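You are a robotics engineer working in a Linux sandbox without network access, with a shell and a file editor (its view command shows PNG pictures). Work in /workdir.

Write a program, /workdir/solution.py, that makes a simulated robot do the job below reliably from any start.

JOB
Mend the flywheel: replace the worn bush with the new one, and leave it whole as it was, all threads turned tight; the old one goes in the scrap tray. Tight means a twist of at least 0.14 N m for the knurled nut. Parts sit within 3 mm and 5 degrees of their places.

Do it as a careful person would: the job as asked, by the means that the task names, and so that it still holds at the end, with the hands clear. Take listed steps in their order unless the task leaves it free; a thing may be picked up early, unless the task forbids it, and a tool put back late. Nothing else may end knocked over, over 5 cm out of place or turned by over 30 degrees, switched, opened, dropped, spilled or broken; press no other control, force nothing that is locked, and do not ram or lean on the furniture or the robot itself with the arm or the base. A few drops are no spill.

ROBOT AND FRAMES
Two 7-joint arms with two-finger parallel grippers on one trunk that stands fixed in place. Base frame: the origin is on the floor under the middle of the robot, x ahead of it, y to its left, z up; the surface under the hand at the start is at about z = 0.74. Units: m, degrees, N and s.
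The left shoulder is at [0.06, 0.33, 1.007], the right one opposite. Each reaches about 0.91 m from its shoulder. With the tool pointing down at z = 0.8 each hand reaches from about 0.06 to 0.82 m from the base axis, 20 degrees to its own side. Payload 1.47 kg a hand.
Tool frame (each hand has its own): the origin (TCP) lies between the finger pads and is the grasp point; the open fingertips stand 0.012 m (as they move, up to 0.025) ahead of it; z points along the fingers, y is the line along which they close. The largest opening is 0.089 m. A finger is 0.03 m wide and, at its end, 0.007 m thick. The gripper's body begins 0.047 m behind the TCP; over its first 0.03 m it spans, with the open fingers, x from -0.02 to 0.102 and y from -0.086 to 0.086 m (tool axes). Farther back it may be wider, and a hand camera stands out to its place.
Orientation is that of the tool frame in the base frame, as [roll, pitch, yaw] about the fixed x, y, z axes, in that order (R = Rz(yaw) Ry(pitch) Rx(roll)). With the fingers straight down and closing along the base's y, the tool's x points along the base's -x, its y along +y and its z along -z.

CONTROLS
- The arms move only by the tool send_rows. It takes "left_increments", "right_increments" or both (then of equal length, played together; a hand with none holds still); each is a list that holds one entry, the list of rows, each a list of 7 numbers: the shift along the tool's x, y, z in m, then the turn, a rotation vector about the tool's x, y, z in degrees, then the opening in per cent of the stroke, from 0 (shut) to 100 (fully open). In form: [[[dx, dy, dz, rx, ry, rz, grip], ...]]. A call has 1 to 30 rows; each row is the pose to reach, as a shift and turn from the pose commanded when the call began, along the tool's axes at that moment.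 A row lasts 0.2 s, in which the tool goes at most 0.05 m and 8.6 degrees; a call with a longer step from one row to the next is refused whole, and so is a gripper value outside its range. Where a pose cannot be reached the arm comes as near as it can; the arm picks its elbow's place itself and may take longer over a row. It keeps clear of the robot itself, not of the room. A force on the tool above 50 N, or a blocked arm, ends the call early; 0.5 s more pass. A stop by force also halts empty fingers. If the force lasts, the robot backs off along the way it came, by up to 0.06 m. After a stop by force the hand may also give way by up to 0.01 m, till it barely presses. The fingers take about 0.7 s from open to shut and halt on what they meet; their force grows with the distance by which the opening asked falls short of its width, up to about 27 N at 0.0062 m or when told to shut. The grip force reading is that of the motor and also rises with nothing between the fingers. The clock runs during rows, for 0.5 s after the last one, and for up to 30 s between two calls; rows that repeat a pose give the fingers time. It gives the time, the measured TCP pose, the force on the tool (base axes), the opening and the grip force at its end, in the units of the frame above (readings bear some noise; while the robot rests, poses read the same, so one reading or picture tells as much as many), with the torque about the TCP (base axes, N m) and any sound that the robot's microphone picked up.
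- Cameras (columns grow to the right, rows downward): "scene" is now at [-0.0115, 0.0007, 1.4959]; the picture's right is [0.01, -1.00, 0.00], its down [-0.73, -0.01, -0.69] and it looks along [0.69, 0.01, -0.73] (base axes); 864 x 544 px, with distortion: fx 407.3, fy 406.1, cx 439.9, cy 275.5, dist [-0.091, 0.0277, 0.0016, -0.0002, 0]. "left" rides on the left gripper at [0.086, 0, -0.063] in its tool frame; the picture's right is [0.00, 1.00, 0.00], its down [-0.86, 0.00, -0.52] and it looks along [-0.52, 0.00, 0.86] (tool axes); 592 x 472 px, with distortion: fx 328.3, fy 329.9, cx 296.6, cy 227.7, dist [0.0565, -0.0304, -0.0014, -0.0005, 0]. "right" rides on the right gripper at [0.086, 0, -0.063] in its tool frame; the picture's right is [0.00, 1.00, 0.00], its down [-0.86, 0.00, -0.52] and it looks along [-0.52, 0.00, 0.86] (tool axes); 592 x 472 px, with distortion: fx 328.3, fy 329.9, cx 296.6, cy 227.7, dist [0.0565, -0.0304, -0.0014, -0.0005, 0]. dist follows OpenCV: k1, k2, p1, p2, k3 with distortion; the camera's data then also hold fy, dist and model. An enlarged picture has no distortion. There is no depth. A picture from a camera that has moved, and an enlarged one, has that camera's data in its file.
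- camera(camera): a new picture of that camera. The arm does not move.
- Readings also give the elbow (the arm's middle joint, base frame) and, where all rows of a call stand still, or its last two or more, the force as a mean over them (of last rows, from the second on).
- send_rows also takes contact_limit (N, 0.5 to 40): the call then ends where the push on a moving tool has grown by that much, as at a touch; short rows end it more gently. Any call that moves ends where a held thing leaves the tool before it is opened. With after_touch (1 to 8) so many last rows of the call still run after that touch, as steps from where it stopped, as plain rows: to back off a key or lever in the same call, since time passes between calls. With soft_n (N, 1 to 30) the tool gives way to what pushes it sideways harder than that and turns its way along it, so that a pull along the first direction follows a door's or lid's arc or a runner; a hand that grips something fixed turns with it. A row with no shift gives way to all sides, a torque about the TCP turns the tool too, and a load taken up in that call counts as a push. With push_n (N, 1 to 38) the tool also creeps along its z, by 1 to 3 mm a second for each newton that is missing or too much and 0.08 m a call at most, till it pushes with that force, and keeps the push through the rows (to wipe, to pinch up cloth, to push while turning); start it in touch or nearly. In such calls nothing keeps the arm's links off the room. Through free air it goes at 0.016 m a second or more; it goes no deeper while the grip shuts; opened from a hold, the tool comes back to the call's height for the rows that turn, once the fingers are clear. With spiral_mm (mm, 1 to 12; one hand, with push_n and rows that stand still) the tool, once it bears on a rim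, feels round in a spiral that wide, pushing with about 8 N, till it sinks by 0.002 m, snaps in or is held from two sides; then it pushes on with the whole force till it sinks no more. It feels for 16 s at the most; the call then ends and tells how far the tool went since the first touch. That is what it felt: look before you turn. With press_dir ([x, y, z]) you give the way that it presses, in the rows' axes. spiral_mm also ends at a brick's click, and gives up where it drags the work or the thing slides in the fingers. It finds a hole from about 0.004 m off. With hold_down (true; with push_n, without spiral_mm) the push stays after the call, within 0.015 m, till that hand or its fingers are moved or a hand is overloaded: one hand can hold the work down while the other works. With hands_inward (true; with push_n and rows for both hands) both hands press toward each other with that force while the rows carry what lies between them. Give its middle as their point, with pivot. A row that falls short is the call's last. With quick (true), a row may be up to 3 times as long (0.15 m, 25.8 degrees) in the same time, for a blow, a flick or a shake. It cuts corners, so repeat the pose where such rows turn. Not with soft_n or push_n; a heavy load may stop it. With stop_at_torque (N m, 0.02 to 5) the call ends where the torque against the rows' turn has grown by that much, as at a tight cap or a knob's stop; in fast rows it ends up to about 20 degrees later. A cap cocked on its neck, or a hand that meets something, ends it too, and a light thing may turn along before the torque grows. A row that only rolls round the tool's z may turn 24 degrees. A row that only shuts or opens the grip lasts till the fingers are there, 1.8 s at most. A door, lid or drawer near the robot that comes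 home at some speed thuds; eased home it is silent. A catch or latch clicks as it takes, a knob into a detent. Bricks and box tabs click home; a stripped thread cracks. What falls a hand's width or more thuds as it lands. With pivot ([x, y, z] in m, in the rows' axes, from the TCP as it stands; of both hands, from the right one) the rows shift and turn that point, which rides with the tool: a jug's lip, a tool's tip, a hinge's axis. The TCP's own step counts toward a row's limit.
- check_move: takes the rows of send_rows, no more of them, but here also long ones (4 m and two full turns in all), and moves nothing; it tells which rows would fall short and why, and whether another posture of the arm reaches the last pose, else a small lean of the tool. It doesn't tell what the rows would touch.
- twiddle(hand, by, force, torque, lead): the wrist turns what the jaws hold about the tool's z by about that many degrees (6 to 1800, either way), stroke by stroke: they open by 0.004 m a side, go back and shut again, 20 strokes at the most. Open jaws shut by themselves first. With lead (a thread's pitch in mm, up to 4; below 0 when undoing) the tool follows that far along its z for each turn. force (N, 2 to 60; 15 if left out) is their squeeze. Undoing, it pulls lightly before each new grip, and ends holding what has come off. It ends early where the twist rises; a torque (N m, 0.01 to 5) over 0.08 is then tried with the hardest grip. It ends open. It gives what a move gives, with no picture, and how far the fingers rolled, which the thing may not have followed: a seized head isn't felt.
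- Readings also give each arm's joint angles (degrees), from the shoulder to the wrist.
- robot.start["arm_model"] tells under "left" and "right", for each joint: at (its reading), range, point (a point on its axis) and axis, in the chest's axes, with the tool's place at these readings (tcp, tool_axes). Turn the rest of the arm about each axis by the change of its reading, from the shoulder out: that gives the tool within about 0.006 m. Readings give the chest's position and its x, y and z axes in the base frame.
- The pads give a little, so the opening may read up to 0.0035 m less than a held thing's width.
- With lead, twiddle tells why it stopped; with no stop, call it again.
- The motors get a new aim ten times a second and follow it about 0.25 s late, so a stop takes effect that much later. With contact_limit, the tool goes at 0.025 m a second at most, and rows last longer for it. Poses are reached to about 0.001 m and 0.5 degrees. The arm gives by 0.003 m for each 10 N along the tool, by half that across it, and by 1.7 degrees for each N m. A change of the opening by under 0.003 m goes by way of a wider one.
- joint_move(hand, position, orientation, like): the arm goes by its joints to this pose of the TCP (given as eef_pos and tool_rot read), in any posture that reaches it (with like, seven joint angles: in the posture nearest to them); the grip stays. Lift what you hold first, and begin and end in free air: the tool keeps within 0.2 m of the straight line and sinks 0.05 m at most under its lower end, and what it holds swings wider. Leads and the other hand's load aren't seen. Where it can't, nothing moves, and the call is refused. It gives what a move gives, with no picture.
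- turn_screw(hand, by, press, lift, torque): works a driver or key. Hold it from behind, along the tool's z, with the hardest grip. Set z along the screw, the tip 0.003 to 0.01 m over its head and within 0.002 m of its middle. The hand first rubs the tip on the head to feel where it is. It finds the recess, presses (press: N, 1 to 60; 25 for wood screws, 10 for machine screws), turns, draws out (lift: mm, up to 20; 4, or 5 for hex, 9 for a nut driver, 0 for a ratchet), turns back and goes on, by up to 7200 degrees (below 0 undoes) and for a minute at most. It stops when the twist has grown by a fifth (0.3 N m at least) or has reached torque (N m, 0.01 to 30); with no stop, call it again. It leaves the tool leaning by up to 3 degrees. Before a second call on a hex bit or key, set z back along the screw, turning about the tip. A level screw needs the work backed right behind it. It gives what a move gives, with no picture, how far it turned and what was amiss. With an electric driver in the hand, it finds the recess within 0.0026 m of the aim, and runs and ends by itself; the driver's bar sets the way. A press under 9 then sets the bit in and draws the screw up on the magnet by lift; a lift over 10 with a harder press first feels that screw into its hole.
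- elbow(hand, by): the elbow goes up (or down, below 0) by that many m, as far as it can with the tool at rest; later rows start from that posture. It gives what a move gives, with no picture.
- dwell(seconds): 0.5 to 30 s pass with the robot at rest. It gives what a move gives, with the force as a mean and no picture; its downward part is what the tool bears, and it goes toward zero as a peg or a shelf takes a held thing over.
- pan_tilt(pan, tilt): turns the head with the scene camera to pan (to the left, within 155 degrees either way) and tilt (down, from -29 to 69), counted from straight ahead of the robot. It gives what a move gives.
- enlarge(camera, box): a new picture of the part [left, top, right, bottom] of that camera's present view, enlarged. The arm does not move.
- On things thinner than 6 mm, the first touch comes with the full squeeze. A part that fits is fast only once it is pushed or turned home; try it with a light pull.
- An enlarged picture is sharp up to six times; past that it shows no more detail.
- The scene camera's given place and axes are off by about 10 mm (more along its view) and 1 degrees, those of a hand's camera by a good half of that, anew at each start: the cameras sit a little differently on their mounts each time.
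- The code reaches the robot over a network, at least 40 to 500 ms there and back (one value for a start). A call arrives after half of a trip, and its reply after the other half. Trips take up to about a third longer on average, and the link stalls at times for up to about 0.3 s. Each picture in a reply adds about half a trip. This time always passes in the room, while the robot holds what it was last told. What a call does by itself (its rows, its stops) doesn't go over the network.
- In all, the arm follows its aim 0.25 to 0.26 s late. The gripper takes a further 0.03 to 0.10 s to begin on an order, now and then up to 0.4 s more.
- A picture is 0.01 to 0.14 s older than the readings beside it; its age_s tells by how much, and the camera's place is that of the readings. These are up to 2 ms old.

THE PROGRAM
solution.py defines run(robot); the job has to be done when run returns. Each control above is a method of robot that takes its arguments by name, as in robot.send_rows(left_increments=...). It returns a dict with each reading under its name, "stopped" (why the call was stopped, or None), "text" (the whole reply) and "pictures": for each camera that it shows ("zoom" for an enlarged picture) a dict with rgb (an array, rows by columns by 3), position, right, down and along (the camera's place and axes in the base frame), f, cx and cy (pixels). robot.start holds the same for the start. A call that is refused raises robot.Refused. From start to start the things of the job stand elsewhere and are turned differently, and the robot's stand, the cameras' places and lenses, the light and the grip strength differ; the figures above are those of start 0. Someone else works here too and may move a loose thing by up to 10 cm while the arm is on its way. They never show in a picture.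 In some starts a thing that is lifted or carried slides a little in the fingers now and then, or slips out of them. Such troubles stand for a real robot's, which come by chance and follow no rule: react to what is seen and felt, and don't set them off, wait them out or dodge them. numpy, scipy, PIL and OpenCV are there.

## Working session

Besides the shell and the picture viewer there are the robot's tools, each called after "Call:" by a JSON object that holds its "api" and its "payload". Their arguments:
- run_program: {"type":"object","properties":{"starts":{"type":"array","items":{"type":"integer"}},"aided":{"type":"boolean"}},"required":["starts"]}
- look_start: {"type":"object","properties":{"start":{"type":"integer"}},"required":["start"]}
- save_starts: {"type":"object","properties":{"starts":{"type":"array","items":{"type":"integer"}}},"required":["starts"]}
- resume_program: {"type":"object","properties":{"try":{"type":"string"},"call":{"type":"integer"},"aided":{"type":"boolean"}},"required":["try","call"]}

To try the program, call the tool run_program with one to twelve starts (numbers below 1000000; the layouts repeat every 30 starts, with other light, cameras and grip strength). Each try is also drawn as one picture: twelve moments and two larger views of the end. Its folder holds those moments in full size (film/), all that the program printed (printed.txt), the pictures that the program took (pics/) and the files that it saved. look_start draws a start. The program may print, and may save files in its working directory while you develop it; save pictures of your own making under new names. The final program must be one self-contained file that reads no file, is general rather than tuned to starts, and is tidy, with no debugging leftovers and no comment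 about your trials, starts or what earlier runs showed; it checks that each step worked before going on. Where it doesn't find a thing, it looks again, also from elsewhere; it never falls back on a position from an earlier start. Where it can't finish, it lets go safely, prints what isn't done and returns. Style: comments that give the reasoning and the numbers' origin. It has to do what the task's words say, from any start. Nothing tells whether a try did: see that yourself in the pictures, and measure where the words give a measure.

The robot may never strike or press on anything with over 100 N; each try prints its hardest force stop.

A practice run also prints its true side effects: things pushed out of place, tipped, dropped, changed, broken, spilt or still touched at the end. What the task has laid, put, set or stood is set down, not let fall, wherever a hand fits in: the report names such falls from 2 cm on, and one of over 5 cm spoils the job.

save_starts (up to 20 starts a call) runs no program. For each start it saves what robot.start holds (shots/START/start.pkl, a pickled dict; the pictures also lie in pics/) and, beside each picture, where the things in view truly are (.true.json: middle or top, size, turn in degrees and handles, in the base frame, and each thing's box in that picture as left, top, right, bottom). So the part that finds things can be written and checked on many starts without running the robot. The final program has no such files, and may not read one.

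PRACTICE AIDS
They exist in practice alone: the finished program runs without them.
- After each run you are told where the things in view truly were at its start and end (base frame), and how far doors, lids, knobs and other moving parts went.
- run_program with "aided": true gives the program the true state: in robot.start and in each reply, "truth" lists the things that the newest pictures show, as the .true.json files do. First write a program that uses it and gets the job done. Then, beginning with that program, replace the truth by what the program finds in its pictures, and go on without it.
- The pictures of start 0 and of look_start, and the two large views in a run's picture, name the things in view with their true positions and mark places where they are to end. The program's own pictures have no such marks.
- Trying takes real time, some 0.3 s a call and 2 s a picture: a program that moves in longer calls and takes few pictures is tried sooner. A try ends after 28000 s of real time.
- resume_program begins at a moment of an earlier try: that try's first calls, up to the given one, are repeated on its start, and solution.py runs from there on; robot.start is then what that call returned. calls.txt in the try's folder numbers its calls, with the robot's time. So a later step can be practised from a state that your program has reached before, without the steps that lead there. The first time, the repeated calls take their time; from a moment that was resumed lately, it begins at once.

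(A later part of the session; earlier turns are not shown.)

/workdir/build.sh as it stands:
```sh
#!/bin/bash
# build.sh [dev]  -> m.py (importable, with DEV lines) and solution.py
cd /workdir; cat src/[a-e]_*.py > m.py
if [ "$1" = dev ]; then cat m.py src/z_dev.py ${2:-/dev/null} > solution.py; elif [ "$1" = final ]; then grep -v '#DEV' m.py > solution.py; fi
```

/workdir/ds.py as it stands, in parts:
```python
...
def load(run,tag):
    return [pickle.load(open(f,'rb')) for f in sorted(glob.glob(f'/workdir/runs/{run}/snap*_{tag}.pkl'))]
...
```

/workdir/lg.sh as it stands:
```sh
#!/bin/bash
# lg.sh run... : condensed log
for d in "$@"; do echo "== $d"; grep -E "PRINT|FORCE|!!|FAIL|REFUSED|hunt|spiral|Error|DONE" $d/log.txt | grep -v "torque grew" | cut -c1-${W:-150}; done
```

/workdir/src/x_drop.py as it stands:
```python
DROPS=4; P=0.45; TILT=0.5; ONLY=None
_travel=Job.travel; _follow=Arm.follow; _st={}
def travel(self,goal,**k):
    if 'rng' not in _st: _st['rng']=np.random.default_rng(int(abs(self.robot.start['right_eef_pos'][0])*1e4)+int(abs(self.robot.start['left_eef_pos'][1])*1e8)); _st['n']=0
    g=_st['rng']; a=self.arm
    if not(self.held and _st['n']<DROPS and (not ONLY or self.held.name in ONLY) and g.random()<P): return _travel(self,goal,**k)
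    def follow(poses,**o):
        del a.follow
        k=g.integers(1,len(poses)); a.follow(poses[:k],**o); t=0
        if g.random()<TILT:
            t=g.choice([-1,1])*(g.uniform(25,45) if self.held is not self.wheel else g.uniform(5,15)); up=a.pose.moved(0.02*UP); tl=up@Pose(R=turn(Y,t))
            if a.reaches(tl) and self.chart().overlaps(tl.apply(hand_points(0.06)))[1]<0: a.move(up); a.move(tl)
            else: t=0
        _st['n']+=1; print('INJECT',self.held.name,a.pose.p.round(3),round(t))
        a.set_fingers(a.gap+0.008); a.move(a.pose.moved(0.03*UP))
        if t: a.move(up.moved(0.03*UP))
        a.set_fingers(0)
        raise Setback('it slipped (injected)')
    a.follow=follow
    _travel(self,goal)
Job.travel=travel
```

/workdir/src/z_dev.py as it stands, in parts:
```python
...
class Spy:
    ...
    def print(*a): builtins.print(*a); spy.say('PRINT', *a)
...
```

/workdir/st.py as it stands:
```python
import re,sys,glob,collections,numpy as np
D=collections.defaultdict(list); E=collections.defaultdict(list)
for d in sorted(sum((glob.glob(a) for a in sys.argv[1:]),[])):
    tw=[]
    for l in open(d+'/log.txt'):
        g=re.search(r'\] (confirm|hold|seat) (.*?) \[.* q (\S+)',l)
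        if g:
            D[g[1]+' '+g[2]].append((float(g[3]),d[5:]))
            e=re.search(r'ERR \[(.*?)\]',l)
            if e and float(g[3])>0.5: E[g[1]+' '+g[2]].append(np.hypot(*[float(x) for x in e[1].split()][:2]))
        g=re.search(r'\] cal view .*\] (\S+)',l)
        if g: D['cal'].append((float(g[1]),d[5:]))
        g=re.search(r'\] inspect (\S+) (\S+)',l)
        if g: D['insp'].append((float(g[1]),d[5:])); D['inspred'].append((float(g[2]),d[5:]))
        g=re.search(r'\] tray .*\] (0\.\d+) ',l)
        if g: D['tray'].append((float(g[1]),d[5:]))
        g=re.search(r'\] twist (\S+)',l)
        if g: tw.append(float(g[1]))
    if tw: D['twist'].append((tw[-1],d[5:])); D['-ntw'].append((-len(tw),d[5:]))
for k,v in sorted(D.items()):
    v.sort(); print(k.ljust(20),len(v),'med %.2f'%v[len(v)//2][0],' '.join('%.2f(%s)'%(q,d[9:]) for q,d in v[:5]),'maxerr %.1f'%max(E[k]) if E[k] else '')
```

```bash
cd /workdir && cat > cam.py <<'EOF'
import pickle,numpy as np,cv2
R={}
for s in list(range(30))+list(range(1000,1100)):
    o=pickle.load(open(f'shots/{s}/start.pkl','rb')); r={}
    for c in('scene','right'):
        im=o['pictures'][c]['rgb'].astype(np.float32); b=cv2.GaussianBlur(im,(0,0),2); L=np.log(b+8)
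        m=(L[...,0]-L[...,1]<-0.12)&(L[...,2]-L[...,1]<0.0)&(b[...,1]>35); m=cv2.erode(m.astype(np.uint8),np.ones((9,9)))>0
        if m.sum()<3000: continue
        r[c+' bright']=np.median(b[...,1][m]); r[c+' red']=np.median((L[...,0]-L[...,1])[m]); r[c+' blue']=np.median((L[...,2]-L[...,1])[m])
        q=np.sqrt(im+4); r[c+' noise']=np.std((cv2.GaussianBlur(q,(0,0),1)-cv2.GaussianBlur(q,(0,0),2))[m])
        g=im.mean(2); G=lambda s:np.percentile(np.hypot(*np.gradient(cv2.GaussianBlur(g,(0,0),s))),99.8); r[c+' sharp']=G(0.3)/G(2)
    R[s]=r
for k in R[0]:
    v=sorted((r[k],s) for s,r in R.items() if k in r); f=lambda x:' '.join('%.3g(%d)'%y for y in x)
    print(k,len(v),f(v[:3]),'| %.3g |'%v[len(v)//2][0],f(v[-3:]))
EOF
python cam.py
```

```text
scene bright 129 82.8(1093) 85.8(1004) 86.5(1063) | 116 | 151(1016) 155(1079) 187(1082)
scene red 129 -0.307(16) -0.27(1004) -0.266(27) | -0.197 | -0.133(1008) -0.132(26) -0.128(1093)
scene blue 129 -0.267(15) -0.242(1084) -0.241(1008) | -0.183 | -0.12(16) -0.117(1006) -0.0922(27)
scene noise 129 0.0123(1093) 0.0129(2) 0.0133(1084) | 0.0232 | 0.0474(1083) 0.053(1022) 0.0544(16)
scene sharp 129 2.52(1017) 2.55(1097) 2.55(12) | 3.12 | 3.82(13) 3.83(1) 3.97(1099)
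right bright 130 89(1082) 98.9(1000) 105(1049) | 129 | 172(1077) 174(1043) 178(26)
right red 130 -0.305(1022) -0.261(1041) -0.261(27) | -0.191 | -0.134(1093) -0.132(19) -0.126(1)
right blue 130 -0.245(1) -0.239(1003) -0.237(19) | -0.182 | -0.111(29) -0.1(27) -0.0823(1022)
right noise 130 0.0109(1) 0.012(1032) 0.012(2) | 0.0193 | 0.039(29) 0.0552(1019) 0.0943(1022)
right sharp 130 1.86(1028) 1.89(1011) 1.92(1058) | 2.69 | 3.95(1063) 4.01(1038) 4.16(1093)
```

Call:
{"api": "run_program", "payload": {"starts": [1022,1082,1093,1019,1028,1011,1004,1008,1000,1083,1017,1043], "aided": true}}

```text
start 1022: the program ran to its end; ended at 644 s after 327 calls; force stops 0; side effects: none; picture: runs/042_start1022/film.png
truly, at the start (base frame, m): new bush middle [0.484, -0.061, 0.757], turned -157.0 degrees; spoked wheel middle [0.617, -0.053, 0.804], turned -90.0 degrees; clutch ring middle [0.617, -0.053, 0.824], turned -90.0 degrees; knurled nut middle [0.617, -0.053, 0.836], turned -90.0 degrees; scrap top [0.55, 0.126, 0.744], turned 102.0 degrees; scrap tray middle [0.55, 0.126, 0.751], turned 102.0 degrees; form slice middle [0.519, 0.327, 0.75], turned -94.0 degrees; finial middle [0.627, 0.242, 0.751], turned -90.0 degrees
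truly, at the end (base frame, m): new bush middle [0.617, -0.053, 0.802], turned -157.0 degrees; spoked wheel middle [0.616, -0.053, 0.804], turned -89.0 degrees; clutch ring middle [0.617, -0.053, 0.824], turned -90.0 degrees; knurled nut middle [0.617, -0.053, 0.836], turned -93.0 degrees; worn bush middle [0.558, 0.119, 0.761], turned -75.0 degrees; scrap top [0.55, 0.126, 0.744], turned 102.0 degrees; form slice middle [0.514, 0.447, 0.75], turned -85.0 degrees
The flywheel is mended.

start 1082: the program ran to its end; ended at 620 s after 329 calls; force stops 0; side effects: none; picture: runs/042_start1082/film.png
truly, at the start (base frame, m): new bush middle [0.484, -0.061, 0.757], turned -157.0 degrees; spoked wheel middle [0.617, -0.053, 0.804], turned -90.0 degrees; clutch ring middle [0.617, -0.053, 0.824], turned -90.0 degrees; knurled nut middle [0.617, -0.053, 0.836], turned -90.0 degrees; scrap top [0.55, 0.126, 0.744], turned 102.0 degrees; scrap tray middle [0.55, 0.126, 0.751], turned 102.0 degrees; form slice middle [0.519, 0.327, 0.75], turned -94.0 degrees; finial middle [0.627, 0.242, 0.751], turned -90.0 degrees; form slice middle [0.624, 0.327, 0.75], turned -87.0 degrees; form slice middle [0.514, 0.447, 0.75], turned -85.0 degrees
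truly, at the end (base frame, m): new bush middle [0.617, -0.053, 0.802], turned 131.0 degrees; spoked wheel middle [0.617, -0.053, 0.804], turned -90.0 degrees; clutch ring middle [0.617, -0.053, 0.824], turned -90.0 degrees; knurled nut middle [0.617, -0.053, 0.836], turned -97.0 degrees; worn bush middle [0.551, 0.123, 0.761], turned -75.0 degrees; scrap top [0.55, 0.126, 0.744], turned 102.0 degrees; form slice middle [0.514, 0.447, 0.75], turned -85.0 degrees; form slice middle [0.519, 0.327, 0.75], turned -94.0 degrees
The flywheel is mended.

start 1093: the program ran to its end; ended at 663 s after 327 calls; force stops 0; side effects: none; picture: runs/042_start1093/film.png
truly, at the start (base frame, m): new bush middle [0.727, -0.095, 0.757], turned 18.0 degrees; spoked wheel middle [0.667, -0.153, 0.804], turned -90.0 degrees; clutch ring middle [0.667, -0.153, 0.824], turned -90.0 degrees; knurled nut middle [0.667, -0.153, 0.836], turned -90.0 degrees; scrap top [0.649, 0.032, 0.744], turned 154.0 degrees; form slice middle [0.569, 0.227, 0.75], turned -94.0 degrees
truly, at the end (base frame, m): new bush middle [0.667, -0.153, 0.802], turned -142.0 degrees; spoked wheel middle [0.667, -0.153, 0.804], turned -90.0 degrees; clutch ring middle [0.667, -0.153, 0.824], turned -91.0 degrees; knurled nut middle [0.667, -0.153, 0.836], turned -89.0 degrees; worn bush middle [0.644, 0.027, 0.761], turned 179.0 degrees; scrap top [0.649, 0.032, 0.744], turned 154.0 degrees
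The flywheel is mended.

start 1019: the program ran to its end; ended at 747 s after 348 calls; force stops 0; side effects: none; picture: runs/042_start1019/film.png
truly, at the start (base frame, m): new bush middle [0.582, 0.03, 0.757], turned 121.0 degrees; spoked wheel middle [0.717, -0.103, 0.804], turned -90.0 degrees; clutch ring middle [0.717, -0.103, 0.824], turned -90.0 degrees; knurled nut middle [0.717, -0.103, 0.836], turned -90.0 degrees; scrap top [0.591, -0.11, 0.744], turned 54.0 degrees; scrap tray middle [0.591, -0.11, 0.751], turned 54.0 degrees
truly, at the end (base frame, m): new bush middle [0.717, -0.103, 0.802], turned 100.0 degrees; spoked wheel middle [0.716, -0.103, 0.804], turned -90.0 degrees; clutch ring middle [0.717, -0.102, 0.824], turned -90.0 degrees; knurled nut middle [0.717, -0.103, 0.836], turned -61.0 degrees; worn bush middle [0.597, -0.107, 0.761], turned -11.0 degrees; scrap top [0.592, -0.109, 0.744], turned 53.0 degrees
worn bush: it slipped out of the fingers
The flywheel is mended.

start 1028: the program ran to its end; ended at 622 s after 334 calls; force stops 0; side effects: none; picture: runs/042_start1028/film.png
truly, at the start (base frame, m): new bush middle [0.506, -0.18, 0.757], turned 37.0 degrees; spoked wheel middle [0.617, -0.103, 0.804], turned -90.0 degrees; clutch ring middle [0.617, -0.103, 0.824], turned -90.0 degrees; knurled nut middle [0.617, -0.103, 0.836], turned -90.0 degrees; scrap top [0.584, 0.082, 0.744], turned 4.0 degrees; scrap tray middle [0.584, 0.082, 0.751], turned 4.0 degrees; form slice middle [0.519, 0.277, 0.75], turned -94.0 degrees; finial middle [0.627, 0.192, 0.751], turned -90.0 degrees
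truly, at the end (base frame, m): new bush middle [0.617, -0.103, 0.802], turned -60.0 degrees; spoked wheel middle [0.617, -0.102, 0.804], turned -90.0 degrees; clutch ring middle [0.617, -0.103, 0.824], turned -90.0 degrees; knurled nut middle [0.617, -0.103, 0.836], turned -83.0 degrees; worn bush middle [0.584, 0.078, 0.761], turned -151.0 degrees; scrap top [0.584, 0.082, 0.744], turned 4.0 degrees; form slice middle [0.514, 0.397, 0.75], turned -85.0 degrees
new bush: it is not where it was expected
The flywheel is mended.

start 1011: the program ran to its end; ended at 670 s after 330 calls; force stops 0; side effects: none; picture: runs/042_start1011/film.png
truly, at the start (base frame, m): new bush middle [0.589, 0.008, 0.757], turned -108.0 degrees; spoked wheel middle [0.717, -0.153, 0.804], turned -90.0 degrees; clutch ring middle [0.717, -0.153, 0.824], turned -90.0 degrees; knurled nut middle [0.717, -0.153, 0.836], turned -90.0 degrees; scrap top [0.706, 0.007, 0.744], turned -111.0 degrees; form slice middle [0.619, 0.227, 0.75], turned -94.0 degrees
truly, at the end (base frame, m): new bush middle [0.717, -0.153, 0.802], turned 0.0 degrees; spoked wheel middle [0.716, -0.152, 0.804], turned -90.0 degrees; clutch ring middle [0.717, -0.153, 0.824], turned -88.0 degrees; knurled nut middle [0.717, -0.153, 0.836], turned -88.0 degrees; worn bush middle [0.709, 0.013, 0.761], turned -73.0 degrees; scrap top [0.706, 0.006, 0.744], turned -111.0 degrees
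The flywheel is mended.

start 1004: the program ran to its end; ended at 589 s after 316 calls; force stops 0; side effects: none; picture: runs/042_start1004/film.png
truly, at the start (base frame, m): new bush middle [0.545, 0.038, 0.757], turned 172.0 degrees; spoked wheel middle [0.617, -0.103, 0.804], turned -90.0 degrees; clutch ring middle [0.617, -0.103, 0.824], turned -90.0 degrees; knurled nut middle [0.617, -0.103, 0.836], turned -90.0 degrees; scrap top [0.682, -0.004, 0.744], turned -56.0 degrees; form slice middle [0.519, 0.277, 0.75], turned -94.0 degrees; finial middle [0.627, 0.192, 0.751], turned -90.0 degrees
truly, at the end (base frame, m): new bush middle [0.617, -0.103, 0.802], turned 76.0 degrees; spoked wheel middle [0.616, -0.102, 0.804], turned -90.0 degrees; clutch ring middle [0.617, -0.103, 0.824], turned -90.0 degrees; knurled nut middle [0.617, -0.103, 0.836], turned -100.0 degrees; worn bush middle [0.682, -0.007, 0.761], turned 165.0 degrees; scrap top [0.682, -0.004, 0.744], turned -56.0 degrees; form slice middle [0.514, 0.397, 0.75], turned -85.0 degrees
The flywheel is mended.

start 1008: the program ran to its end; ended at 825 s after 390 calls; force stops 0; side effects: none; picture: runs/042_start1008/film.png
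truly, at the start (base frame, m): new bush middle [0.458, 0.079, 0.757], turned -122.0 degrees; spoked wheel middle [0.617, -0.053, 0.804], turned -90.0 degrees; clutch ring middle [0.617, -0.053, 0.824], turned -90.0 degrees; knurled nut middle [0.617, -0.053, 0.836], turned -90.0 degrees; scrap top [0.607, 0.094, 0.744], turned 64.0 degrees; form slice middle [0.519, 0.327, 0.75], turned -94.0 degrees; scrap tray middle [0.607, 0.094, 0.751], turned 64.0 degrees; finial middle [0.627, 0.242, 0.751], turned -90.0 degrees; form slice middle [0.624, 0.327, 0.75], turned -87.0 degrees; form slice middle [0.514, 0.447, 0.75], turned -85.0 degrees; form slice middle [0.627, 0.447, 0.75], turned -93.0 degrees; form slice middle [0.736, 0.327, 0.75], turned -95.0 degrees
truly, at the end (base frame, m): new bush middle [0.617, -0.053, 0.802], turned 114.0 degrees; spoked wheel middle [0.616, -0.053, 0.804], turned -90.0 degrees; clutch ring middle [0.617, -0.052, 0.824], turned -91.0 degrees; knurled nut middle [0.617, -0.053, 0.836], turned -105.0 degrees; worn bush middle [0.61, 0.094, 0.761], turned -90.0 degrees; scrap top [0.607, 0.094, 0.744], turned 64.0 degrees; form slice middle [0.514, 0.447, 0.75], turned -85.0 degrees; form slice middle [0.519, 0.327, 0.75], turned -94.0 degrees
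new bush: it slipped out of the fingers
The flywheel is mended.

start 1000: the program ran to its end; ended at 617 s after 319 calls; force stops 0; side effects: none; picture: runs/042_start1000/film.png
truly, at the start (base frame, m): new bush middle [0.54, 0.162, 0.757], turned -37.0 degrees; spoked wheel middle [0.617, -0.103, 0.804], turned -90.0 degrees; clutch ring middle [0.617, -0.103, 0.824], turned -90.0 degrees; knurled nut middle [0.617, -0.103, 0.836], turned -90.0 degrees; scrap top [0.555, 0.047, 0.744], turned 90.0 degrees; scrap tray middle [0.555, 0.047, 0.751], turned 90.0 degrees; form slice middle [0.519, 0.277, 0.75], turned -94.0 degrees; finial middle [0.627, 0.192, 0.751], turned -90.0 degrees; form slice middle [0.624, 0.277, 0.75], turned -87.0 degrees; form slice middle [0.514, 0.397, 0.75], turned -85.0 degrees; form slice middle [0.627, 0.397, 0.75], turned -93.0 degrees
truly, at the end (base frame, m): new bush middle [0.617, -0.103, 0.802], turned 12.0 degrees; spoked wheel middle [0.616, -0.102, 0.804], turned -90.0 degrees; clutch ring middle [0.617, -0.103, 0.824], turned -91.0 degrees; knurled nut middle [0.617, -0.103, 0.836], turned -94.0 degrees; worn bush middle [0.557, 0.045, 0.761], turned -75.0 degrees; scrap top [0.555, 0.047, 0.744], turned 90.0 degrees; form slice middle [0.514, 0.397, 0.75], turned -85.0 degrees
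The flywheel is mended.

start 1083: the program ran to its end; ended at 629 s after 347 calls; force stops 0; side effects: none; picture: runs/042_start1083/film.png
truly, at the start (base frame, m): new bush middle [0.526, -0.098, 0.757], turned -146.0 degrees; spoked wheel middle [0.617, -0.103, 0.804], turned -90.0 degrees; clutch ring middle [0.617, -0.103, 0.824], turned -90.0 degrees; knurled nut middle [0.617, -0.103, 0.836], turned -90.0 degrees; scrap top [0.502, 0.094, 0.744], turned -155.0 degrees; scrap tray middle [0.502, 0.094, 0.751], turned -155.0 degrees; form slice middle [0.519, 0.277, 0.75], turned -94.0 degrees; finial middle [0.627, 0.192, 0.751], turned -90.0 degrees
truly, at the end (base frame, m): new bush middle [0.617, -0.103, 0.802], turned -158.0 degrees; spoked wheel middle [0.616, -0.103, 0.804], turned -90.0 degrees; clutch ring middle [0.617, -0.103, 0.824], turned -90.0 degrees; knurled nut middle [0.617, -0.103, 0.836], turned -93.0 degrees; worn bush middle [0.505, 0.092, 0.761], turned -135.0 degrees; scrap top [0.502, 0.094, 0.744], turned -155.0 degrees; form slice middle [0.514, 0.397, 0.75], turned -85.0 degrees
new bush: it slipped out of the fingers
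The flywheel is mended.

start 1017: the program ran to its end; ended at 623 s after 341 calls; force stops 0; side effects: none; picture: runs/042_start1017/film.png
truly, at the start (base frame, m): new bush middle [0.655, -0.048, 0.757], turned -78.0 degrees; spoked wheel middle [0.667, -0.153, 0.804], turned -90.0 degrees; clutch ring middle [0.667, -0.153, 0.824], turned -90.0 degrees; knurled nut middle [0.667, -0.153, 0.836], turned -90.0 degrees; scrap top [0.488, -0.052, 0.744], turned 174.0 degrees; form slice middle [0.569, 0.227, 0.75], turned -94.0 degrees; scrap tray middle [0.488, -0.052, 0.751], turned 174.0 degrees; finial middle [0.677, 0.142, 0.751], turned -90.0 degrees; form slice middle [0.564, 0.347, 0.75], turned -85.0 degrees; form slice middle [0.675, 0.227, 0.75], turned -87.0 degrees; form slice middle [0.677, 0.347, 0.75], turned -93.0 degrees
truly, at the end (base frame, m): new bush middle [0.667, -0.153, 0.802], turned -173.0 degrees; spoked wheel middle [0.667, -0.154, 0.804], turned -90.0 degrees; clutch ring middle [0.667, -0.153, 0.824], turned -90.0 degrees; knurled nut middle [0.667, -0.153, 0.836], turned -108.0 degrees; worn bush middle [0.486, -0.047, 0.761], turned -152.0 degrees; scrap top [0.488, -0.052, 0.744], turned 174.0 degrees
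new bush: it is not where it was expected
The flywheel is mended.

start 1043: the program ran to its end; ended at 655 s after 347 calls; force stops 0; side effects: none; picture: runs/042_start1043/film.png
truly, at the start (base frame, m): new bush middle [0.692, -0.065, 0.757], turned -39.0 degrees; spoked wheel middle [0.717, -0.153, 0.804], turned -90.0 degrees; clutch ring middle [0.717, -0.153, 0.824], turned -90.0 degrees; knurled nut middle [0.717, -0.153, 0.836], turned -90.0 degrees; scrap top [0.582, -0.129, 0.744], turned -105.0 degrees; scrap tray middle [0.582, -0.129, 0.751], turned -105.0 degrees; form slice middle [0.619, 0.227, 0.75], turned -94.0 degrees
truly, at the end (base frame, m): new bush middle [0.717, -0.153, 0.802], turned 173.0 degrees; spoked wheel middle [0.717, -0.153, 0.804], turned -90.0 degrees; clutch ring middle [0.717, -0.152, 0.824], turned -85.0 degrees; knurled nut middle [0.717, -0.153, 0.836], turned -89.0 degrees; worn bush middle [0.583, -0.129, 0.761], turned -90.0 degrees; scrap top [0.582, -0.129, 0.744], turned -105.0 degrees
clutch ring: the fingers closed to 0 mm, not 36
The flywheel is mended.
```

```bash
cd /workdir && W=150 ./lg.sh runs/042_* | grep -v "is mended\|DONE\|left the tool"; python st.py 'runs/042_*'; grep -h brass runs/042_*/log.txt | awk '{print $NF}' | sort -n | head -12 | tr '\n' ' '; grep -h taken runs/042_*/log.txt | awk '{print $NF}' | sort -n | tail -3; grep -h "tray \[" runs/042_start1022/log.txt; grep -A14 "slipped" runs/042_start1008/log.txt | cut -c1-170
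```

```text
== runs/042_start1000
== runs/042_start1004
[178 353.9]   !! send_rows ['the right tool went since the first touch: [-0.0001, -0.0004, -0.026]', 'stopped in row 1 (right hand): it sank and bears
== runs/042_start1008
[177 380.3] PRINT new bush: it slipped out of the fingers
[188 400.2] hunt new bush [0.5291 0.0923 0.7533] tilt 102.4 q 0.64 ERR [ 1.1 -0.7 -0.7] true tilt 103
[195 427.6] hunt new bush [0.528  0.0929 0.7538] tilt 102.0 q 0.65 ERR [-0.  -0.1 -0.2] true tilt 103
== runs/042_start1011
== runs/042_start1017
[159 313.2] PRINT new bush: it is not where it was expected
[168 328.9] hunt new bush [ 0.5931 -0.0278  0.7571] tilt 0.4 q 0.82 ERR [ 0.1 -0.8  0.1] true tilt 0
[175 347.9] hunt new bush [ 0.5931 -0.0273  0.7568] tilt 0.2 q 0.88 ERR [ 0.1 -0.3 -0.2] true tilt 0
== runs/042_start1019
[147 338.8] PRINT worn bush: it slipped out of the fingers
[158 358.7] hunt worn bush [ 0.6006 -0.085   0.7609] tilt 0.1 q 0.80 ERR [ 0.6  0.  -0.1] true tilt 0
[165 380.0] hunt worn bush [ 0.6006 -0.0848  0.7611] tilt 0.1 q 0.80 ERR [0.6 0.2 0.1] true tilt 0
== runs/042_start1022
== runs/042_start1028
[163 316.2] PRINT new bush: it is not where it was expected
[172 331.2] hunt new bush [ 0.577  -0.2194  0.7566] tilt 0.0 q 0.75 ERR [-1.  -0.4 -0.4] true tilt 0
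[179 349.8] hunt new bush [ 0.5774 -0.2194  0.7571] tilt 0.5 q 0.84 ERR [-0.6 -0.4  0.1] true tilt 0
[221 442.7]   !! send_rows ['the right tool went since the first touch: [0.0016, 0.0003, -0.0003]', 'stopped in row 1 (right hand): it sank and bears 
== runs/042_start1043
[214 425.3] PRINT clutch ring: the fingers closed to 0 mm, not 36
[225 443.5] hunt clutch ring [0.604  0.0396 0.7429] tilt 2.3 q 0.87 ERR [-0.  -0.4 -1.1] true tilt 0
[232 462.7] hunt clutch ring [0.604  0.0399 0.7427] tilt 2.1 q 0.80 ERR [ 0.  -0.1 -1.3] true tilt 0
== runs/042_start1082
== runs/042_start1083
[175 336.7] PRINT new bush: it slipped out of the fingers
[186 354.3] hunt new bush [ 0.5394 -0.0992  0.7571] tilt 0.3 q 0.87 ERR [ 0.4 -0.2  0.1] true tilt 0
== runs/042_start1093
[29 74.2] hunt new bush [ 0.726  -0.0949  0.7575] tilt 0.1 q 0.67 ERR [-1.   0.1  0.5] true tilt 0
[36 97.2] hunt new bush [ 0.7266 -0.095   0.7571] tilt 0.6 q 0.74 ERR [-0.4  0.   0.1] true tilt 0
-ntw                 12 med -5.00 -10.00(1011) -7.00(1017) -7.00(1082) -6.00(1004) -6.00(1022) 
cal                  72 med 0.77 0.68(1011) 0.70(1082) 0.71(1000) 0.71(1028) 0.71(1043) 
confirm clutch ring  25 med 0.85 0.80(1082) 0.82(1082) 0.83(1000) 0.83(1000) 0.84(1011) maxerr 1.5
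confirm knurled nut  24 med 0.88 0.86(1043) 0.87(1000) 0.87(1000) 0.87(1004) 0.87(1004) maxerr 1.3
confirm new bush     26 med 0.86 0.03(1017) 0.03(1028) 0.67(1008) 0.74(1008) 0.75(1008) maxerr 2.0
confirm wheel        24 med 0.65 0.57(1011) 0.58(1011) 0.60(1008) 0.61(1008) 0.61(1082) maxerr 0.8
confirm worn bush    13 med 0.78 0.69(1082) 0.70(1011) 0.71(1000) 0.71(1008) 0.74(1004) maxerr 1.1
hold clutch ring     12 med 0.61 0.55(1008) 0.57(1083) 0.58(1082) 0.59(1004) 0.59(1019) maxerr 1.1
hold knurled nut     12 med 0.66 0.57(1004) 0.62(1008) 0.64(1011) 0.65(1000) 0.65(1028) maxerr 1.0
hold new bush        12 med 0.85 0.81(1004) 0.83(1008) 0.83(1043) 0.83(1082) 0.84(1011) maxerr 1.2
hold wheel           12 med 0.67 0.61(1082) 0.65(1008) 0.66(1000) 0.66(1004) 0.66(1043) maxerr 1.4
insp                 12 med 0.76 0.72(1082) 0.73(1083) 0.74(1000) 0.75(1093) 0.75(1004) 
inspred              12 med 0.71 0.58(1000) 0.58(1082) 0.62(1008) 0.62(1019) 0.67(1011) 
seat clutch ring     12 med 0.79 0.75(1000) 0.76(1028) 0.76(1093) 0.77(1011) 0.77(1043) maxerr 1.4
seat knurled nut     12 med 0.64 0.52(1082) 0.57(1043) 0.59(1011) 0.60(1093) 0.62(1000) maxerr 1.5
seat new bush        12 med 0.71 0.67(1028) 0.68(1000) 0.68(1011) 0.70(1008) 0.70(1022) maxerr 1.7
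seat wheel           12 med 0.66 0.63(1011) 0.63(1028) 0.65(1000) 0.65(1004) 0.65(1008) maxerr 2.2
tray                 20 med 0.73 0.63(1019) 0.64(1043) 0.67(1082) 0.67(1004) 0.67(1000) 
twist                12 med 0.47 0.27(1028) 0.28(1093) 0.35(1043) 0.36(1019) 0.41(1008) 
0.32 0.32 0.78 0.78 0.79 0.79 0.81 0.81 0.82 0.82 0.82 0.82 0.0
0.0
0.0
[149 325.2] tray [0.5567 0.12   0.7397] [0.5517 0.125  0.7397] 0.7477797865867615 [0.55, 0.126, 0.751]
[177 380.3] PRINT new bush: it slipped out of the fingers
[188 400.2] hunt new bush [0.5291 0.0923 0.7533] tilt 102.4 q 0.64 ERR [ 1.1 -0.7 -0.7] true tilt 103
[195 427.6] hunt new bush [0.528  0.0929 0.7538] tilt 102.0 q 0.65 ERR [-0.  -0.1 -0.2] true tilt 103
[195 427.6] STEP fit_on new bush
[195 427.6] option 39.0 roll 168 lean 27 spare 0.118
[200 444.7] confirm new bush [0.528  0.0929 0.7532] tilt 103.7 q 0.74 ERR [ 0.  -0.1 -0.8] true tilt 103
[206 455.9] option 20.8 roll 41 lean 10 spare 0.168
[210 464.7] taken 0.0
[212 471.3] down [-0.0001  0.0004 -0.0004] [ 0.3 -0.5 -1.7]
[216 476.2] confirm new bush [0.4709 0.0102 0.7532] tilt 103.6 q 0.75 ERR [-0.1  0.2 -0.8] true tilt 103
[216 476.2] STEP fit_on new bush
[216 476.2] option 14.4 roll 223 lean 54 spare 0.304
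[222 490.5] confirm new bush [0.4712 0.012  0.7535] tilt 102.4 q 0.67 ERR [ 0.2  2.  -0.5] true tilt 103
[227 500.6] option 5.6 roll 87 lean 34 spare 0.185
[231 509.7] taken 0.0
```

```bash
cd /workdir && ./build.sh final && cp solution.py final_042.py && sed -i '1s/.*/DROPS=5; P=0.4; TILT=0.0; ONLY=None/' src/x_drop.py && ./build.sh dev src/x_drop.py
```

```text
(no output)
```

Call:
{"api": "run_program", "payload": {"starts": [323,324,325,326,327,328,329,330,335,337,339,343], "aided": true}}

```text
start 323: the program ran to its end; ended at 903 s after 462 calls; force stops 0; side effects: none; picture: runs/043_start323/film.png
truly, at the start (base frame, m): new bush middle [0.692, -0.065, 0.757], turned -39.0 degrees; spoked wheel middle [0.717, -0.153, 0.804], turned -90.0 degrees; clutch ring middle [0.717, -0.153, 0.824], turned -90.0 degrees; knurled nut middle [0.717, -0.153, 0.836], turned -90.0 degrees; scrap top [0.582, -0.129, 0.744], turned -105.0 degrees; scrap tray middle [0.582, -0.129, 0.751], turned -105.0 degrees; form slice middle [0.619, 0.227, 0.75], turned -94.0 degrees; finial middle [0.727, 0.142, 0.751], turned -90.0 degrees; form slice middle [0.724, 0.227, 0.75], turned -87.0 degrees; form slice middle [0.614, 0.347, 0.75], turned -85.0 degrees
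truly, at the end (base frame, m): new bush middle [0.717, -0.153, 0.802], turned -53.0 degrees; spoked wheel middle [0.718, -0.153, 0.804], turned -91.0 degrees; clutch ring middle [0.717, -0.152, 0.824], turned -92.0 degrees; knurled nut middle [0.717, -0.153, 0.836], turned -169.0 degrees; worn bush middle [0.565, -0.093, 0.761], turned -97.0 degrees; scrap top [0.565, -0.127, 0.744], turned -104.0 degrees
INJECT clutch ring [ 0.581 -0.222  0.827] 0
clutch ring: it slipped (injected)
INJECT wheel [ 0.688 -0.123  0.894] 0
wheel: it slipped (injected)
INJECT worn bush [ 0.666 -0.141  0.879] 0
worn bush: it slipped (injected)
INJECT worn bush [ 0.634 -0.174  0.819] 0
worn bush: it slipped (injected)
INJECT worn bush [ 0.592 -0.114  0.832] 0
worn bush: it slipped (injected)
The flywheel is mended.

start 324: the program ran to its end; ended at 1415 s after 570 calls; force stops 0; side effects: none; picture: runs/043_start324/film.png
truly, at the start (base frame, m): new bush middle [0.571, 0.006, 0.757], turned -115.0 degrees; spoked wheel middle [0.617, -0.103, 0.804], turned -90.0 degrees; clutch ring middle [0.617, -0.103, 0.824], turned -90.0 degrees; knurled nut middle [0.617, -0.103, 0.836], turned -90.0 degrees; scrap top [0.678, 0.065, 0.744], turned -94.0 degrees; form slice middle [0.519, 0.277, 0.75], turned -94.0 degrees; finial middle [0.627, 0.192, 0.751], turned -90.0 degrees; form slice middle [0.624, 0.277, 0.75], turned -87.0 degrees; form slice middle [0.514, 0.397, 0.75], turned -85.0 degrees; form slice middle [0.627, 0.397, 0.75], turned -93.0 degrees; scrap tray middle [0.678, 0.065, 0.751], turned -94.0 degrees
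truly, at the end (base frame, m): new bush middle [0.617, -0.103, 0.802], turned 180.0 degrees; spoked wheel middle [0.616, -0.103, 0.804], turned -90.0 degrees; clutch ring middle [0.617, -0.103, 0.824], turned -120.0 degrees; knurled nut middle [0.617, -0.103, 0.836], turned 147.0 degrees; worn bush middle [0.678, 0.064, 0.761], turned -75.0 degrees; scrap top [0.678, 0.065, 0.744], turned -94.0 degrees; form slice middle [0.514, 0.397, 0.75], turned -85.0 degrees
INJECT clutch ring [ 0.471 -0.171  0.807] 0
clutch ring: it slipped (injected)
INJECT wheel [0.435 0.056 0.825] 0
wheel: it slipped (injected)
INJECT wheel [ 0.532 -0.024  0.868] 0
wheel: it slipped (injected)
wheel: it slipped out of the fingers
INJECT wheel [0.505 0.05  0.824] 0
wheel: it slipped (injected)
wheel: it slipped out of the fingers
INJECT wheel [ 0.62  -0.105  0.897] 0
wheel: it slipped (injected)
clutch ring: it slipped out of the fingers
knurled nut: it is not where it was expected
The flywheel is mended.

start 325: the program ran to its end; ended at 1047 s after 481 calls; force stops 0; side effects: none; picture: runs/043_start325/film.png
truly, at the start (base frame, m): new bush middle [0.642, -0.094, 0.757], turned -112.0 degrees; spoked wheel middle [0.617, -0.203, 0.804], turned -90.0 degrees; clutch ring middle [0.617, -0.203, 0.824], turned -90.0 degrees; knurled nut middle [0.617, -0.203, 0.836], turned -90.0 degrees; scrap top [0.5, 0.051, 0.744], turned 107.0 degrees; scrap tray middle [0.5, 0.051, 0.751], turned 107.0 degrees; form slice middle [0.519, 0.177, 0.75], turned -94.0 degrees; form slice middle [0.514, 0.297, 0.75], turned -85.0 degrees; finial middle [0.627, 0.092, 0.751], turned -90.0 degrees; form slice middle [0.624, 0.177, 0.75], turned -87.0 degrees
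truly, at the end (base frame, m): new bush middle [0.617, -0.202, 0.802], turned -161.0 degrees; spoked wheel middle [0.617, -0.202, 0.804], turned -90.0 degrees; clutch ring middle [0.617, -0.203, 0.824], turned -171.0 degrees; knurled nut middle [0.617, -0.203, 0.836], turned 138.0 degrees; worn bush middle [0.494, 0.05, 0.761], turned -61.0 degrees; scrap top [0.5, 0.051, 0.744], turned 107.0 degrees
INJECT clutch ring [ 0.603 -0.193  0.881] 0
clutch ring: it slipped (injected)
INJECT knurled nut [ 0.546 -0.214  0.869] 0
knurled nut: it slipped (injected)
INJECT knurled nut [ 0.489 -0.214  0.797] 0
knurled nut: it slipped (injected)
INJECT knurled nut [ 0.459 -0.231  0.799] 0
knurled nut: it slipped (injected)
The flywheel is mended.

start 326: the program ran to its end; ended at 970 s after 513 calls; force stops 0; side effects: none; picture: runs/043_start326/film.png
truly, at the start (base frame, m): new bush middle [0.685, 0.008, 0.757], turned 67.0 degrees; spoked wheel middle [0.667, -0.103, 0.804], turned -90.0 degrees; clutch ring middle [0.667, -0.103, 0.824], turned -90.0 degrees; knurled nut middle [0.667, -0.103, 0.836], turned -90.0 degrees; scrap top [0.539, -0.034, 0.744], turned -64.0 degrees; form slice middle [0.569, 0.277, 0.75], turned -94.0 degrees; scrap tray middle [0.539, -0.034, 0.751], turned -64.0 degrees; finial middle [0.677, 0.192, 0.751], turned -90.0 degrees; form slice middle [0.674, 0.277, 0.75], turned -87.0 degrees; form slice middle [0.564, 0.397, 0.75], turned -85.0 degrees; form slice middle [0.677, 0.397, 0.75], turned -93.0 degrees
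truly, at the end (base frame, m): new bush middle [0.667, -0.103, 0.802], turned -150.0 degrees; spoked wheel middle [0.666, -0.102, 0.804], turned -150.0 degrees; clutch ring middle [0.667, -0.103, 0.824], turned -102.0 degrees; knurled nut middle [0.667, -0.103, 0.836], turned 29.0 degrees; worn bush middle [0.542, -0.037, 0.761], turned -74.0 degrees; scrap top [0.539, -0.034, 0.744], turned -64.0 degrees
INJECT knurled nut [ 0.634 -0.119  0.886] 0
knurled nut: it slipped (injected)
INJECT clutch ring [ 0.622 -0.219  0.846] 0
clutch ring: it slipped (injected)
INJECT new bush [ 0.675 -0.041  0.872] 0
new bush: it slipped (injected)
INJECT new bush [ 0.591 -0.249  0.822] 0
new bush: it slipped (injected)
INJECT wheel [ 0.545 -0.119  0.864] 0
wheel: it slipped (injected)
The flywheel is mended.

start 327: the program ran to its end; ended at 1066 s after 540 calls; force stops 0; side effects: none; picture: runs/043_start327/film.png
truly, at the start (base frame, m): new bush middle [0.655, -0.047, 0.757], turned -78.0 degrees; spoked wheel middle [0.667, -0.153, 0.804], turned -90.0 degrees; clutch ring middle [0.667, -0.153, 0.824], turned -90.0 degrees; knurled nut middle [0.667, -0.153, 0.836], turned -90.0 degrees; scrap top [0.488, -0.051, 0.744], turned 174.0 degrees; form slice middle [0.569, 0.227, 0.75], turned -94.0 degrees; scrap tray middle [0.488, -0.051, 0.751], turned 174.0 degrees; finial middle [0.677, 0.142, 0.751], turned -90.0 degrees; form slice middle [0.564, 0.347, 0.75], turned -85.0 degrees; form slice middle [0.674, 0.227, 0.75], turned -87.0 degrees; form slice middle [0.677, 0.347, 0.75], turned -93.0 degrees
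truly, at the end (base frame, m): new bush middle [0.667, -0.153, 0.802], turned -136.0 degrees; spoked wheel middle [0.668, -0.152, 0.804], turned -90.0 degrees; clutch ring middle [0.667, -0.153, 0.824], turned -90.0 degrees; knurled nut middle [0.667, -0.153, 0.836], turned -105.0 degrees; worn bush middle [0.49, -0.055, 0.761], turned -168.0 degrees; scrap top [0.488, -0.051, 0.744], turned 174.0 degrees
INJECT wheel [ 0.615 -0.186  0.896] 0
wheel: it slipped (injected)
INJECT new bush [ 0.661 -0.096  0.862] 0
new bush: it slipped (injected)
new bush: it is not where it was expected
INJECT new bush [ 0.639 -0.081  0.85 ] 0
new bush: it slipped (injected)
INJECT new bush [ 0.665 -0.152  0.894] 0
new bush: it slipped (injected)
INJECT new bush [ 0.664 -0.223  0.873] 0
new bush: it slipped (injected)
The flywheel is mended.

start 328: the program ran to its end; ended at 1020 s after 488 calls; force stops 0; side effects: none; picture: runs/043_start328/film.png
truly, at the start (base frame, m): new bush middle [0.569, 0.131, 0.757], turned -42.0 degrees; spoked wheel middle [0.617, -0.053, 0.804], turned -90.0 degrees; clutch ring middle [0.617, -0.053, 0.824], turned -90.0 degrees; knurled nut middle [0.617, -0.053, 0.836], turned -90.0 degrees; scrap top [0.704, 0.134, 0.744], turned -76.0 degrees; form slice middle [0.519, 0.327, 0.75], turned -94.0 degrees
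truly, at the end (base frame, m): new bush middle [0.617, -0.053, 0.802], turned -47.0 degrees; spoked wheel middle [0.617, -0.053, 0.804], turned -90.0 degrees; clutch ring middle [0.617, -0.053, 0.824], turned 44.0 degrees; knurled nut middle [0.617, -0.053, 0.836], turned -35.0 degrees; worn bush middle [0.695, 0.135, 0.761], turned 165.0 degrees; scrap top [0.704, 0.134, 0.744], turned -76.0 degrees; form slice middle [0.514, 0.447, 0.75], turned -85.0 degrees
INJECT new bush [0.602 0.002 0.88 ] 0
new bush: it slipped (injected)
new bush: it slipped out of the fingers
INJECT new bush [ 0.564 -0.208  0.816] 0
new bush: it slipped (injected)
clutch ring: it slipped out of the fingers
The flywheel is mended.

start 329: the program ran to its end; ended at 974 s after 478 calls; force stops 0; side effects: none; picture: runs/043_start329/film.png
truly, at the start (base frame, m): new bush middle [0.582, 0.03, 0.757], turned 121.0 degrees; spoked wheel middle [0.717, -0.103, 0.804], turned -90.0 degrees; clutch ring middle [0.717, -0.103, 0.824], turned -90.0 degrees; knurled nut middle [0.717, -0.103, 0.836], turned -90.0 degrees; scrap top [0.591, -0.11, 0.744], turned 54.0 degrees; scrap tray middle [0.591, -0.11, 0.751], turned 54.0 degrees; form slice middle [0.619, 0.277, 0.75], turned -94.0 degrees
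truly, at the end (base frame, m): new bush middle [0.717, -0.103, 0.802], turned 164.0 degrees; spoked wheel middle [0.716, -0.103, 0.804], turned -90.0 degrees; clutch ring middle [0.717, -0.103, 0.824], turned -90.0 degrees; knurled nut middle [0.717, -0.103, 0.836], turned 165.0 degrees; worn bush middle [0.612, -0.115, 0.761], turned -90.0 degrees; scrap top [0.591, -0.11, 0.744], turned 54.0 degrees
INJECT knurled nut [ 0.68  -0.19   0.853] 0
knurled nut: it slipped (injected)
INJECT wheel [ 0.5   -0.26   0.826] 0
wheel: it slipped (injected)
INJECT worn bush [ 0.612 -0.115  0.822] 0
worn bush: it slipped (injected)
INJECT new bush [ 0.703 -0.091  0.894] 0
new bush: it slipped (injected)
INJECT new bush [0.484 0.086 0.821] 0
new bush: it slipped (injected)
wheel: it slipped out of the fingers
The flywheel is mended.

start 330: the program ran to its end; ended at 1521 s after 638 calls; force stops 0; side effects: none; picture: runs/043_start330/film.png
truly, at the start (base frame, m): new bush middle [0.648, 0.122, 0.757], turned 49.0 degrees; spoked wheel middle [0.667, -0.003, 0.804], turned -90.0 degrees; clutch ring middle [0.667, -0.003, 0.824], turned -90.0 degrees; knurled nut middle [0.667, -0.003, 0.836], turned -90.0 degrees
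truly, at the end (base frame, m): new bush middle [0.667, -0.002, 0.802], turned 106.0 degrees; spoked wheel middle [0.667, -0.002, 0.804], turned -90.0 degrees; clutch ring middle [0.667, -0.003, 0.824], turned -130.0 degrees; knurled nut middle [0.667, -0.003, 0.836], turned -143.0 degrees; worn bush middle [0.769, -0.006, 0.761], turned -165.0 degrees; form slice middle [0.564, 0.497, 0.75], turned -85.0 degrees
INJECT clutch ring [ 0.668 -0.004  0.882] 0
clutch ring: it slipped (injected)
INJECT clutch ring [ 0.521 -0.069  0.808] 0
clutch ring: it slipped (injected)
INJECT new bush [0.661 0.007 0.892] 0
new bush: it slipped (injected)
INJECT new bush [ 0.65  -0.034  0.894] 0
new bush: it slipped (injected)
INJECT new bush [ 0.575 -0.162  0.821] 0
new bush: it slipped (injected)
new bush: it slipped out of the fingers
new bush: it slipped out of the fingers
The flywheel is mended.

start 335: the program ran to its end; ended at 1389 s after 613 calls; force stops 0; side effects: none; picture: runs/043_start335/film.png
truly, at the start (base frame, m): new bush middle [0.564, -0.164, 0.757], turned 122.0 degrees; spoked wheel middle [0.717, -0.153, 0.804], turned -90.0 degrees; clutch ring middle [0.717, -0.153, 0.824], turned -90.0 degrees; knurled nut middle [0.717, -0.153, 0.836], turned -90.0 degrees; scrap top [0.641, -0.002, 0.744], turned 178.0 degrees; form slice middle [0.619, 0.227, 0.75], turned -94.0 degrees; scrap tray middle [0.641, -0.002, 0.751], turned 178.0 degrees
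truly, at the end (base frame, m): new bush middle [0.717, -0.153, 0.802], turned 142.0 degrees; spoked wheel middle [0.716, -0.152, 0.804], turned -90.0 degrees; clutch ring middle [0.717, -0.153, 0.824], turned -23.0 degrees; knurled nut middle [0.717, -0.153, 0.836], turned 14.0 degrees; worn bush middle [0.644, -0.004, 0.761], turned -167.0 degrees; scrap top [0.641, -0.002, 0.744], turned 178.0 degrees
INJECT knurled nut [ 0.633 -0.226  0.849] 0
knurled nut: it slipped (injected)
knurled nut: the fingers closed to 29 mm, not 40
knurled nut: the hand can't get there
INJECT clutch ring [ 0.69  -0.176  0.884] 0
clutch ring: it slipped (injected)
INJECT clutch ring [ 0.659 -0.231  0.849] 0
clutch ring: it slipped (injected)
knurled nut: the hand can't get there
knurled nut: the hand can't get there
INJECT knurled nut [ 0.609 -0.108  0.815] 0
knurled nut: it slipped (injected)
INJECT new bush [ 0.689 -0.154  0.894] 0
new bush: it slipped (injected)
The flywheel is mended.

start 337: the program ran to its end; ended at 1117 s after 514 calls; force stops 0; side effects: none; picture: runs/043_start337/film.png
truly, at the start (base frame, m): new bush middle [0.746, -0.039, 0.757], turned -32.0 degrees; spoked wheel middle [0.717, -0.153, 0.804], turned -90.0 degrees; clutch ring middle [0.717, -0.153, 0.824], turned -90.0 degrees; knurled nut middle [0.717, -0.153, 0.836], turned -90.0 degrees; scrap top [0.712, 0.063, 0.744], turned -164.0 degrees; form slice middle [0.619, 0.227, 0.75], turned -94.0 degrees
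truly, at the end (base frame, m): new bush middle [0.717, -0.153, 0.802], turned -44.0 degrees; spoked wheel middle [0.717, -0.153, 0.804], turned -94.0 degrees; clutch ring middle [0.717, -0.153, 0.824], turned -94.0 degrees; knurled nut middle [0.717, -0.153, 0.836], turned -135.0 degrees; worn bush middle [0.711, 0.059, 0.761], turned -120.0 degrees; scrap top [0.712, 0.063, 0.744], turned -164.0 degrees
INJECT knurled nut [ 0.58  -0.069  0.811] 0
knurled nut: it slipped (injected)
INJECT wheel [ 0.648 -0.246  0.868] 0
wheel: it slipped (injected)
INJECT worn bush [0.709 0.053 0.82 ] 0
worn bush: it slipped (injected)
INJECT knurled nut [ 0.701 -0.144  0.884] 0
knurled nut: it slipped (injected)
INJECT knurled nut [ 0.581 -0.07   0.812] 0
knurled nut: it slipped (injected)
knurled nut: it slipped out of the fingers
The flywheel is mended.

start 339: the program ran to its end; ended at 1182 s after 550 calls; force stops 0; side effects: none; picture: runs/043_start339/film.png
truly, at the start (base frame, m): new bush middle [0.611, 0.123, 0.757], turned 101.0 degrees; spoked wheel middle [0.667, -0.003, 0.804], turned -90.0 degrees; clutch ring middle [0.667, -0.003, 0.824], turned -90.0 degrees; knurled nut middle [0.667, -0.003, 0.836], turned -90.0 degrees; scrap top [0.708, 0.192, 0.744], turned -67.0 degrees
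truly, at the end (base frame, m): new bush middle [0.667, -0.003, 0.802], turned 13.0 degrees; spoked wheel middle [0.667, -0.003, 0.804], turned -90.0 degrees; clutch ring middle [0.667, -0.003, 0.824], turned -79.0 degrees; knurled nut middle [0.667, -0.003, 0.836], turned -106.0 degrees; worn bush middle [0.708, 0.193, 0.761], turned -150.0 degrees; scrap top [0.708, 0.192, 0.744], turned -67.0 degrees; form slice middle [0.564, 0.497, 0.75], turned -85.0 degrees
INJECT knurled nut [0.545 0.023 0.829] 0
knurled nut: it slipped (injected)
INJECT clutch ring [ 0.633 -0.016  0.88 ] 0
clutch ring: it slipped (injected)
INJECT wheel [ 0.497 -0.084  0.828] 0
wheel: it slipped (injected)
INJECT wheel [ 0.649 -0.01   0.898] 0
wheel: it slipped (injected)
INJECT wheel [ 0.621 -0.071  0.888] 0
wheel: it slipped (injected)
clutch ring: it is not where it was expected
The flywheel is mended.

start 343: the program ran to its end; ended at 1013 s after 526 calls; force stops 0; side effects: none; picture: runs/043_start343/film.png
truly, at the start (base frame, m): new bush middle [0.727, -0.095, 0.757], turned 18.0 degrees; spoked wheel middle [0.667, -0.153, 0.804], turned -90.0 degrees; clutch ring middle [0.667, -0.153, 0.824], turned -90.0 degrees; knurled nut middle [0.667, -0.153, 0.836], turned -90.0 degrees; scrap top [0.649, 0.032, 0.744], turned 154.0 degrees; form slice middle [0.569, 0.227, 0.75], turned -94.0 degrees; scrap tray middle [0.649, 0.032, 0.751], turned 154.0 degrees; finial middle [0.677, 0.142, 0.751], turned -90.0 degrees
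truly, at the end (base frame, m): new bush middle [0.667, -0.153, 0.802], turned 98.0 degrees; spoked wheel middle [0.667, -0.153, 0.804], turned -90.0 degrees; clutch ring middle [0.667, -0.153, 0.824], turned -24.0 degrees; knurled nut middle [0.667, -0.153, 0.836], turned -89.0 degrees; worn bush middle [0.655, 0.033, 0.761], turned -163.0 degrees; scrap top [0.649, 0.032, 0.744], turned 154.0 degrees
INJECT knurled nut [ 0.667 -0.153  0.888] 0
knurled nut: it slipped (injected)
INJECT clutch ring [ 0.586 -0.186  0.85 ] 0
clutch ring: it slipped (injected)
INJECT wheel [0.496 0.049 0.823] 0
wheel: it slipped (injected)
INJECT clutch ring [ 0.537 -0.202  0.829] 0
clutch ring: it slipped (injected)
INJECT clutch ring [ 0.584 -0.191  0.848] 0
clutch ring: it slipped (injected)
clutch ring: the fingers met something
clutch ring: it slipped out of the fingers
The flywheel is mended.
```

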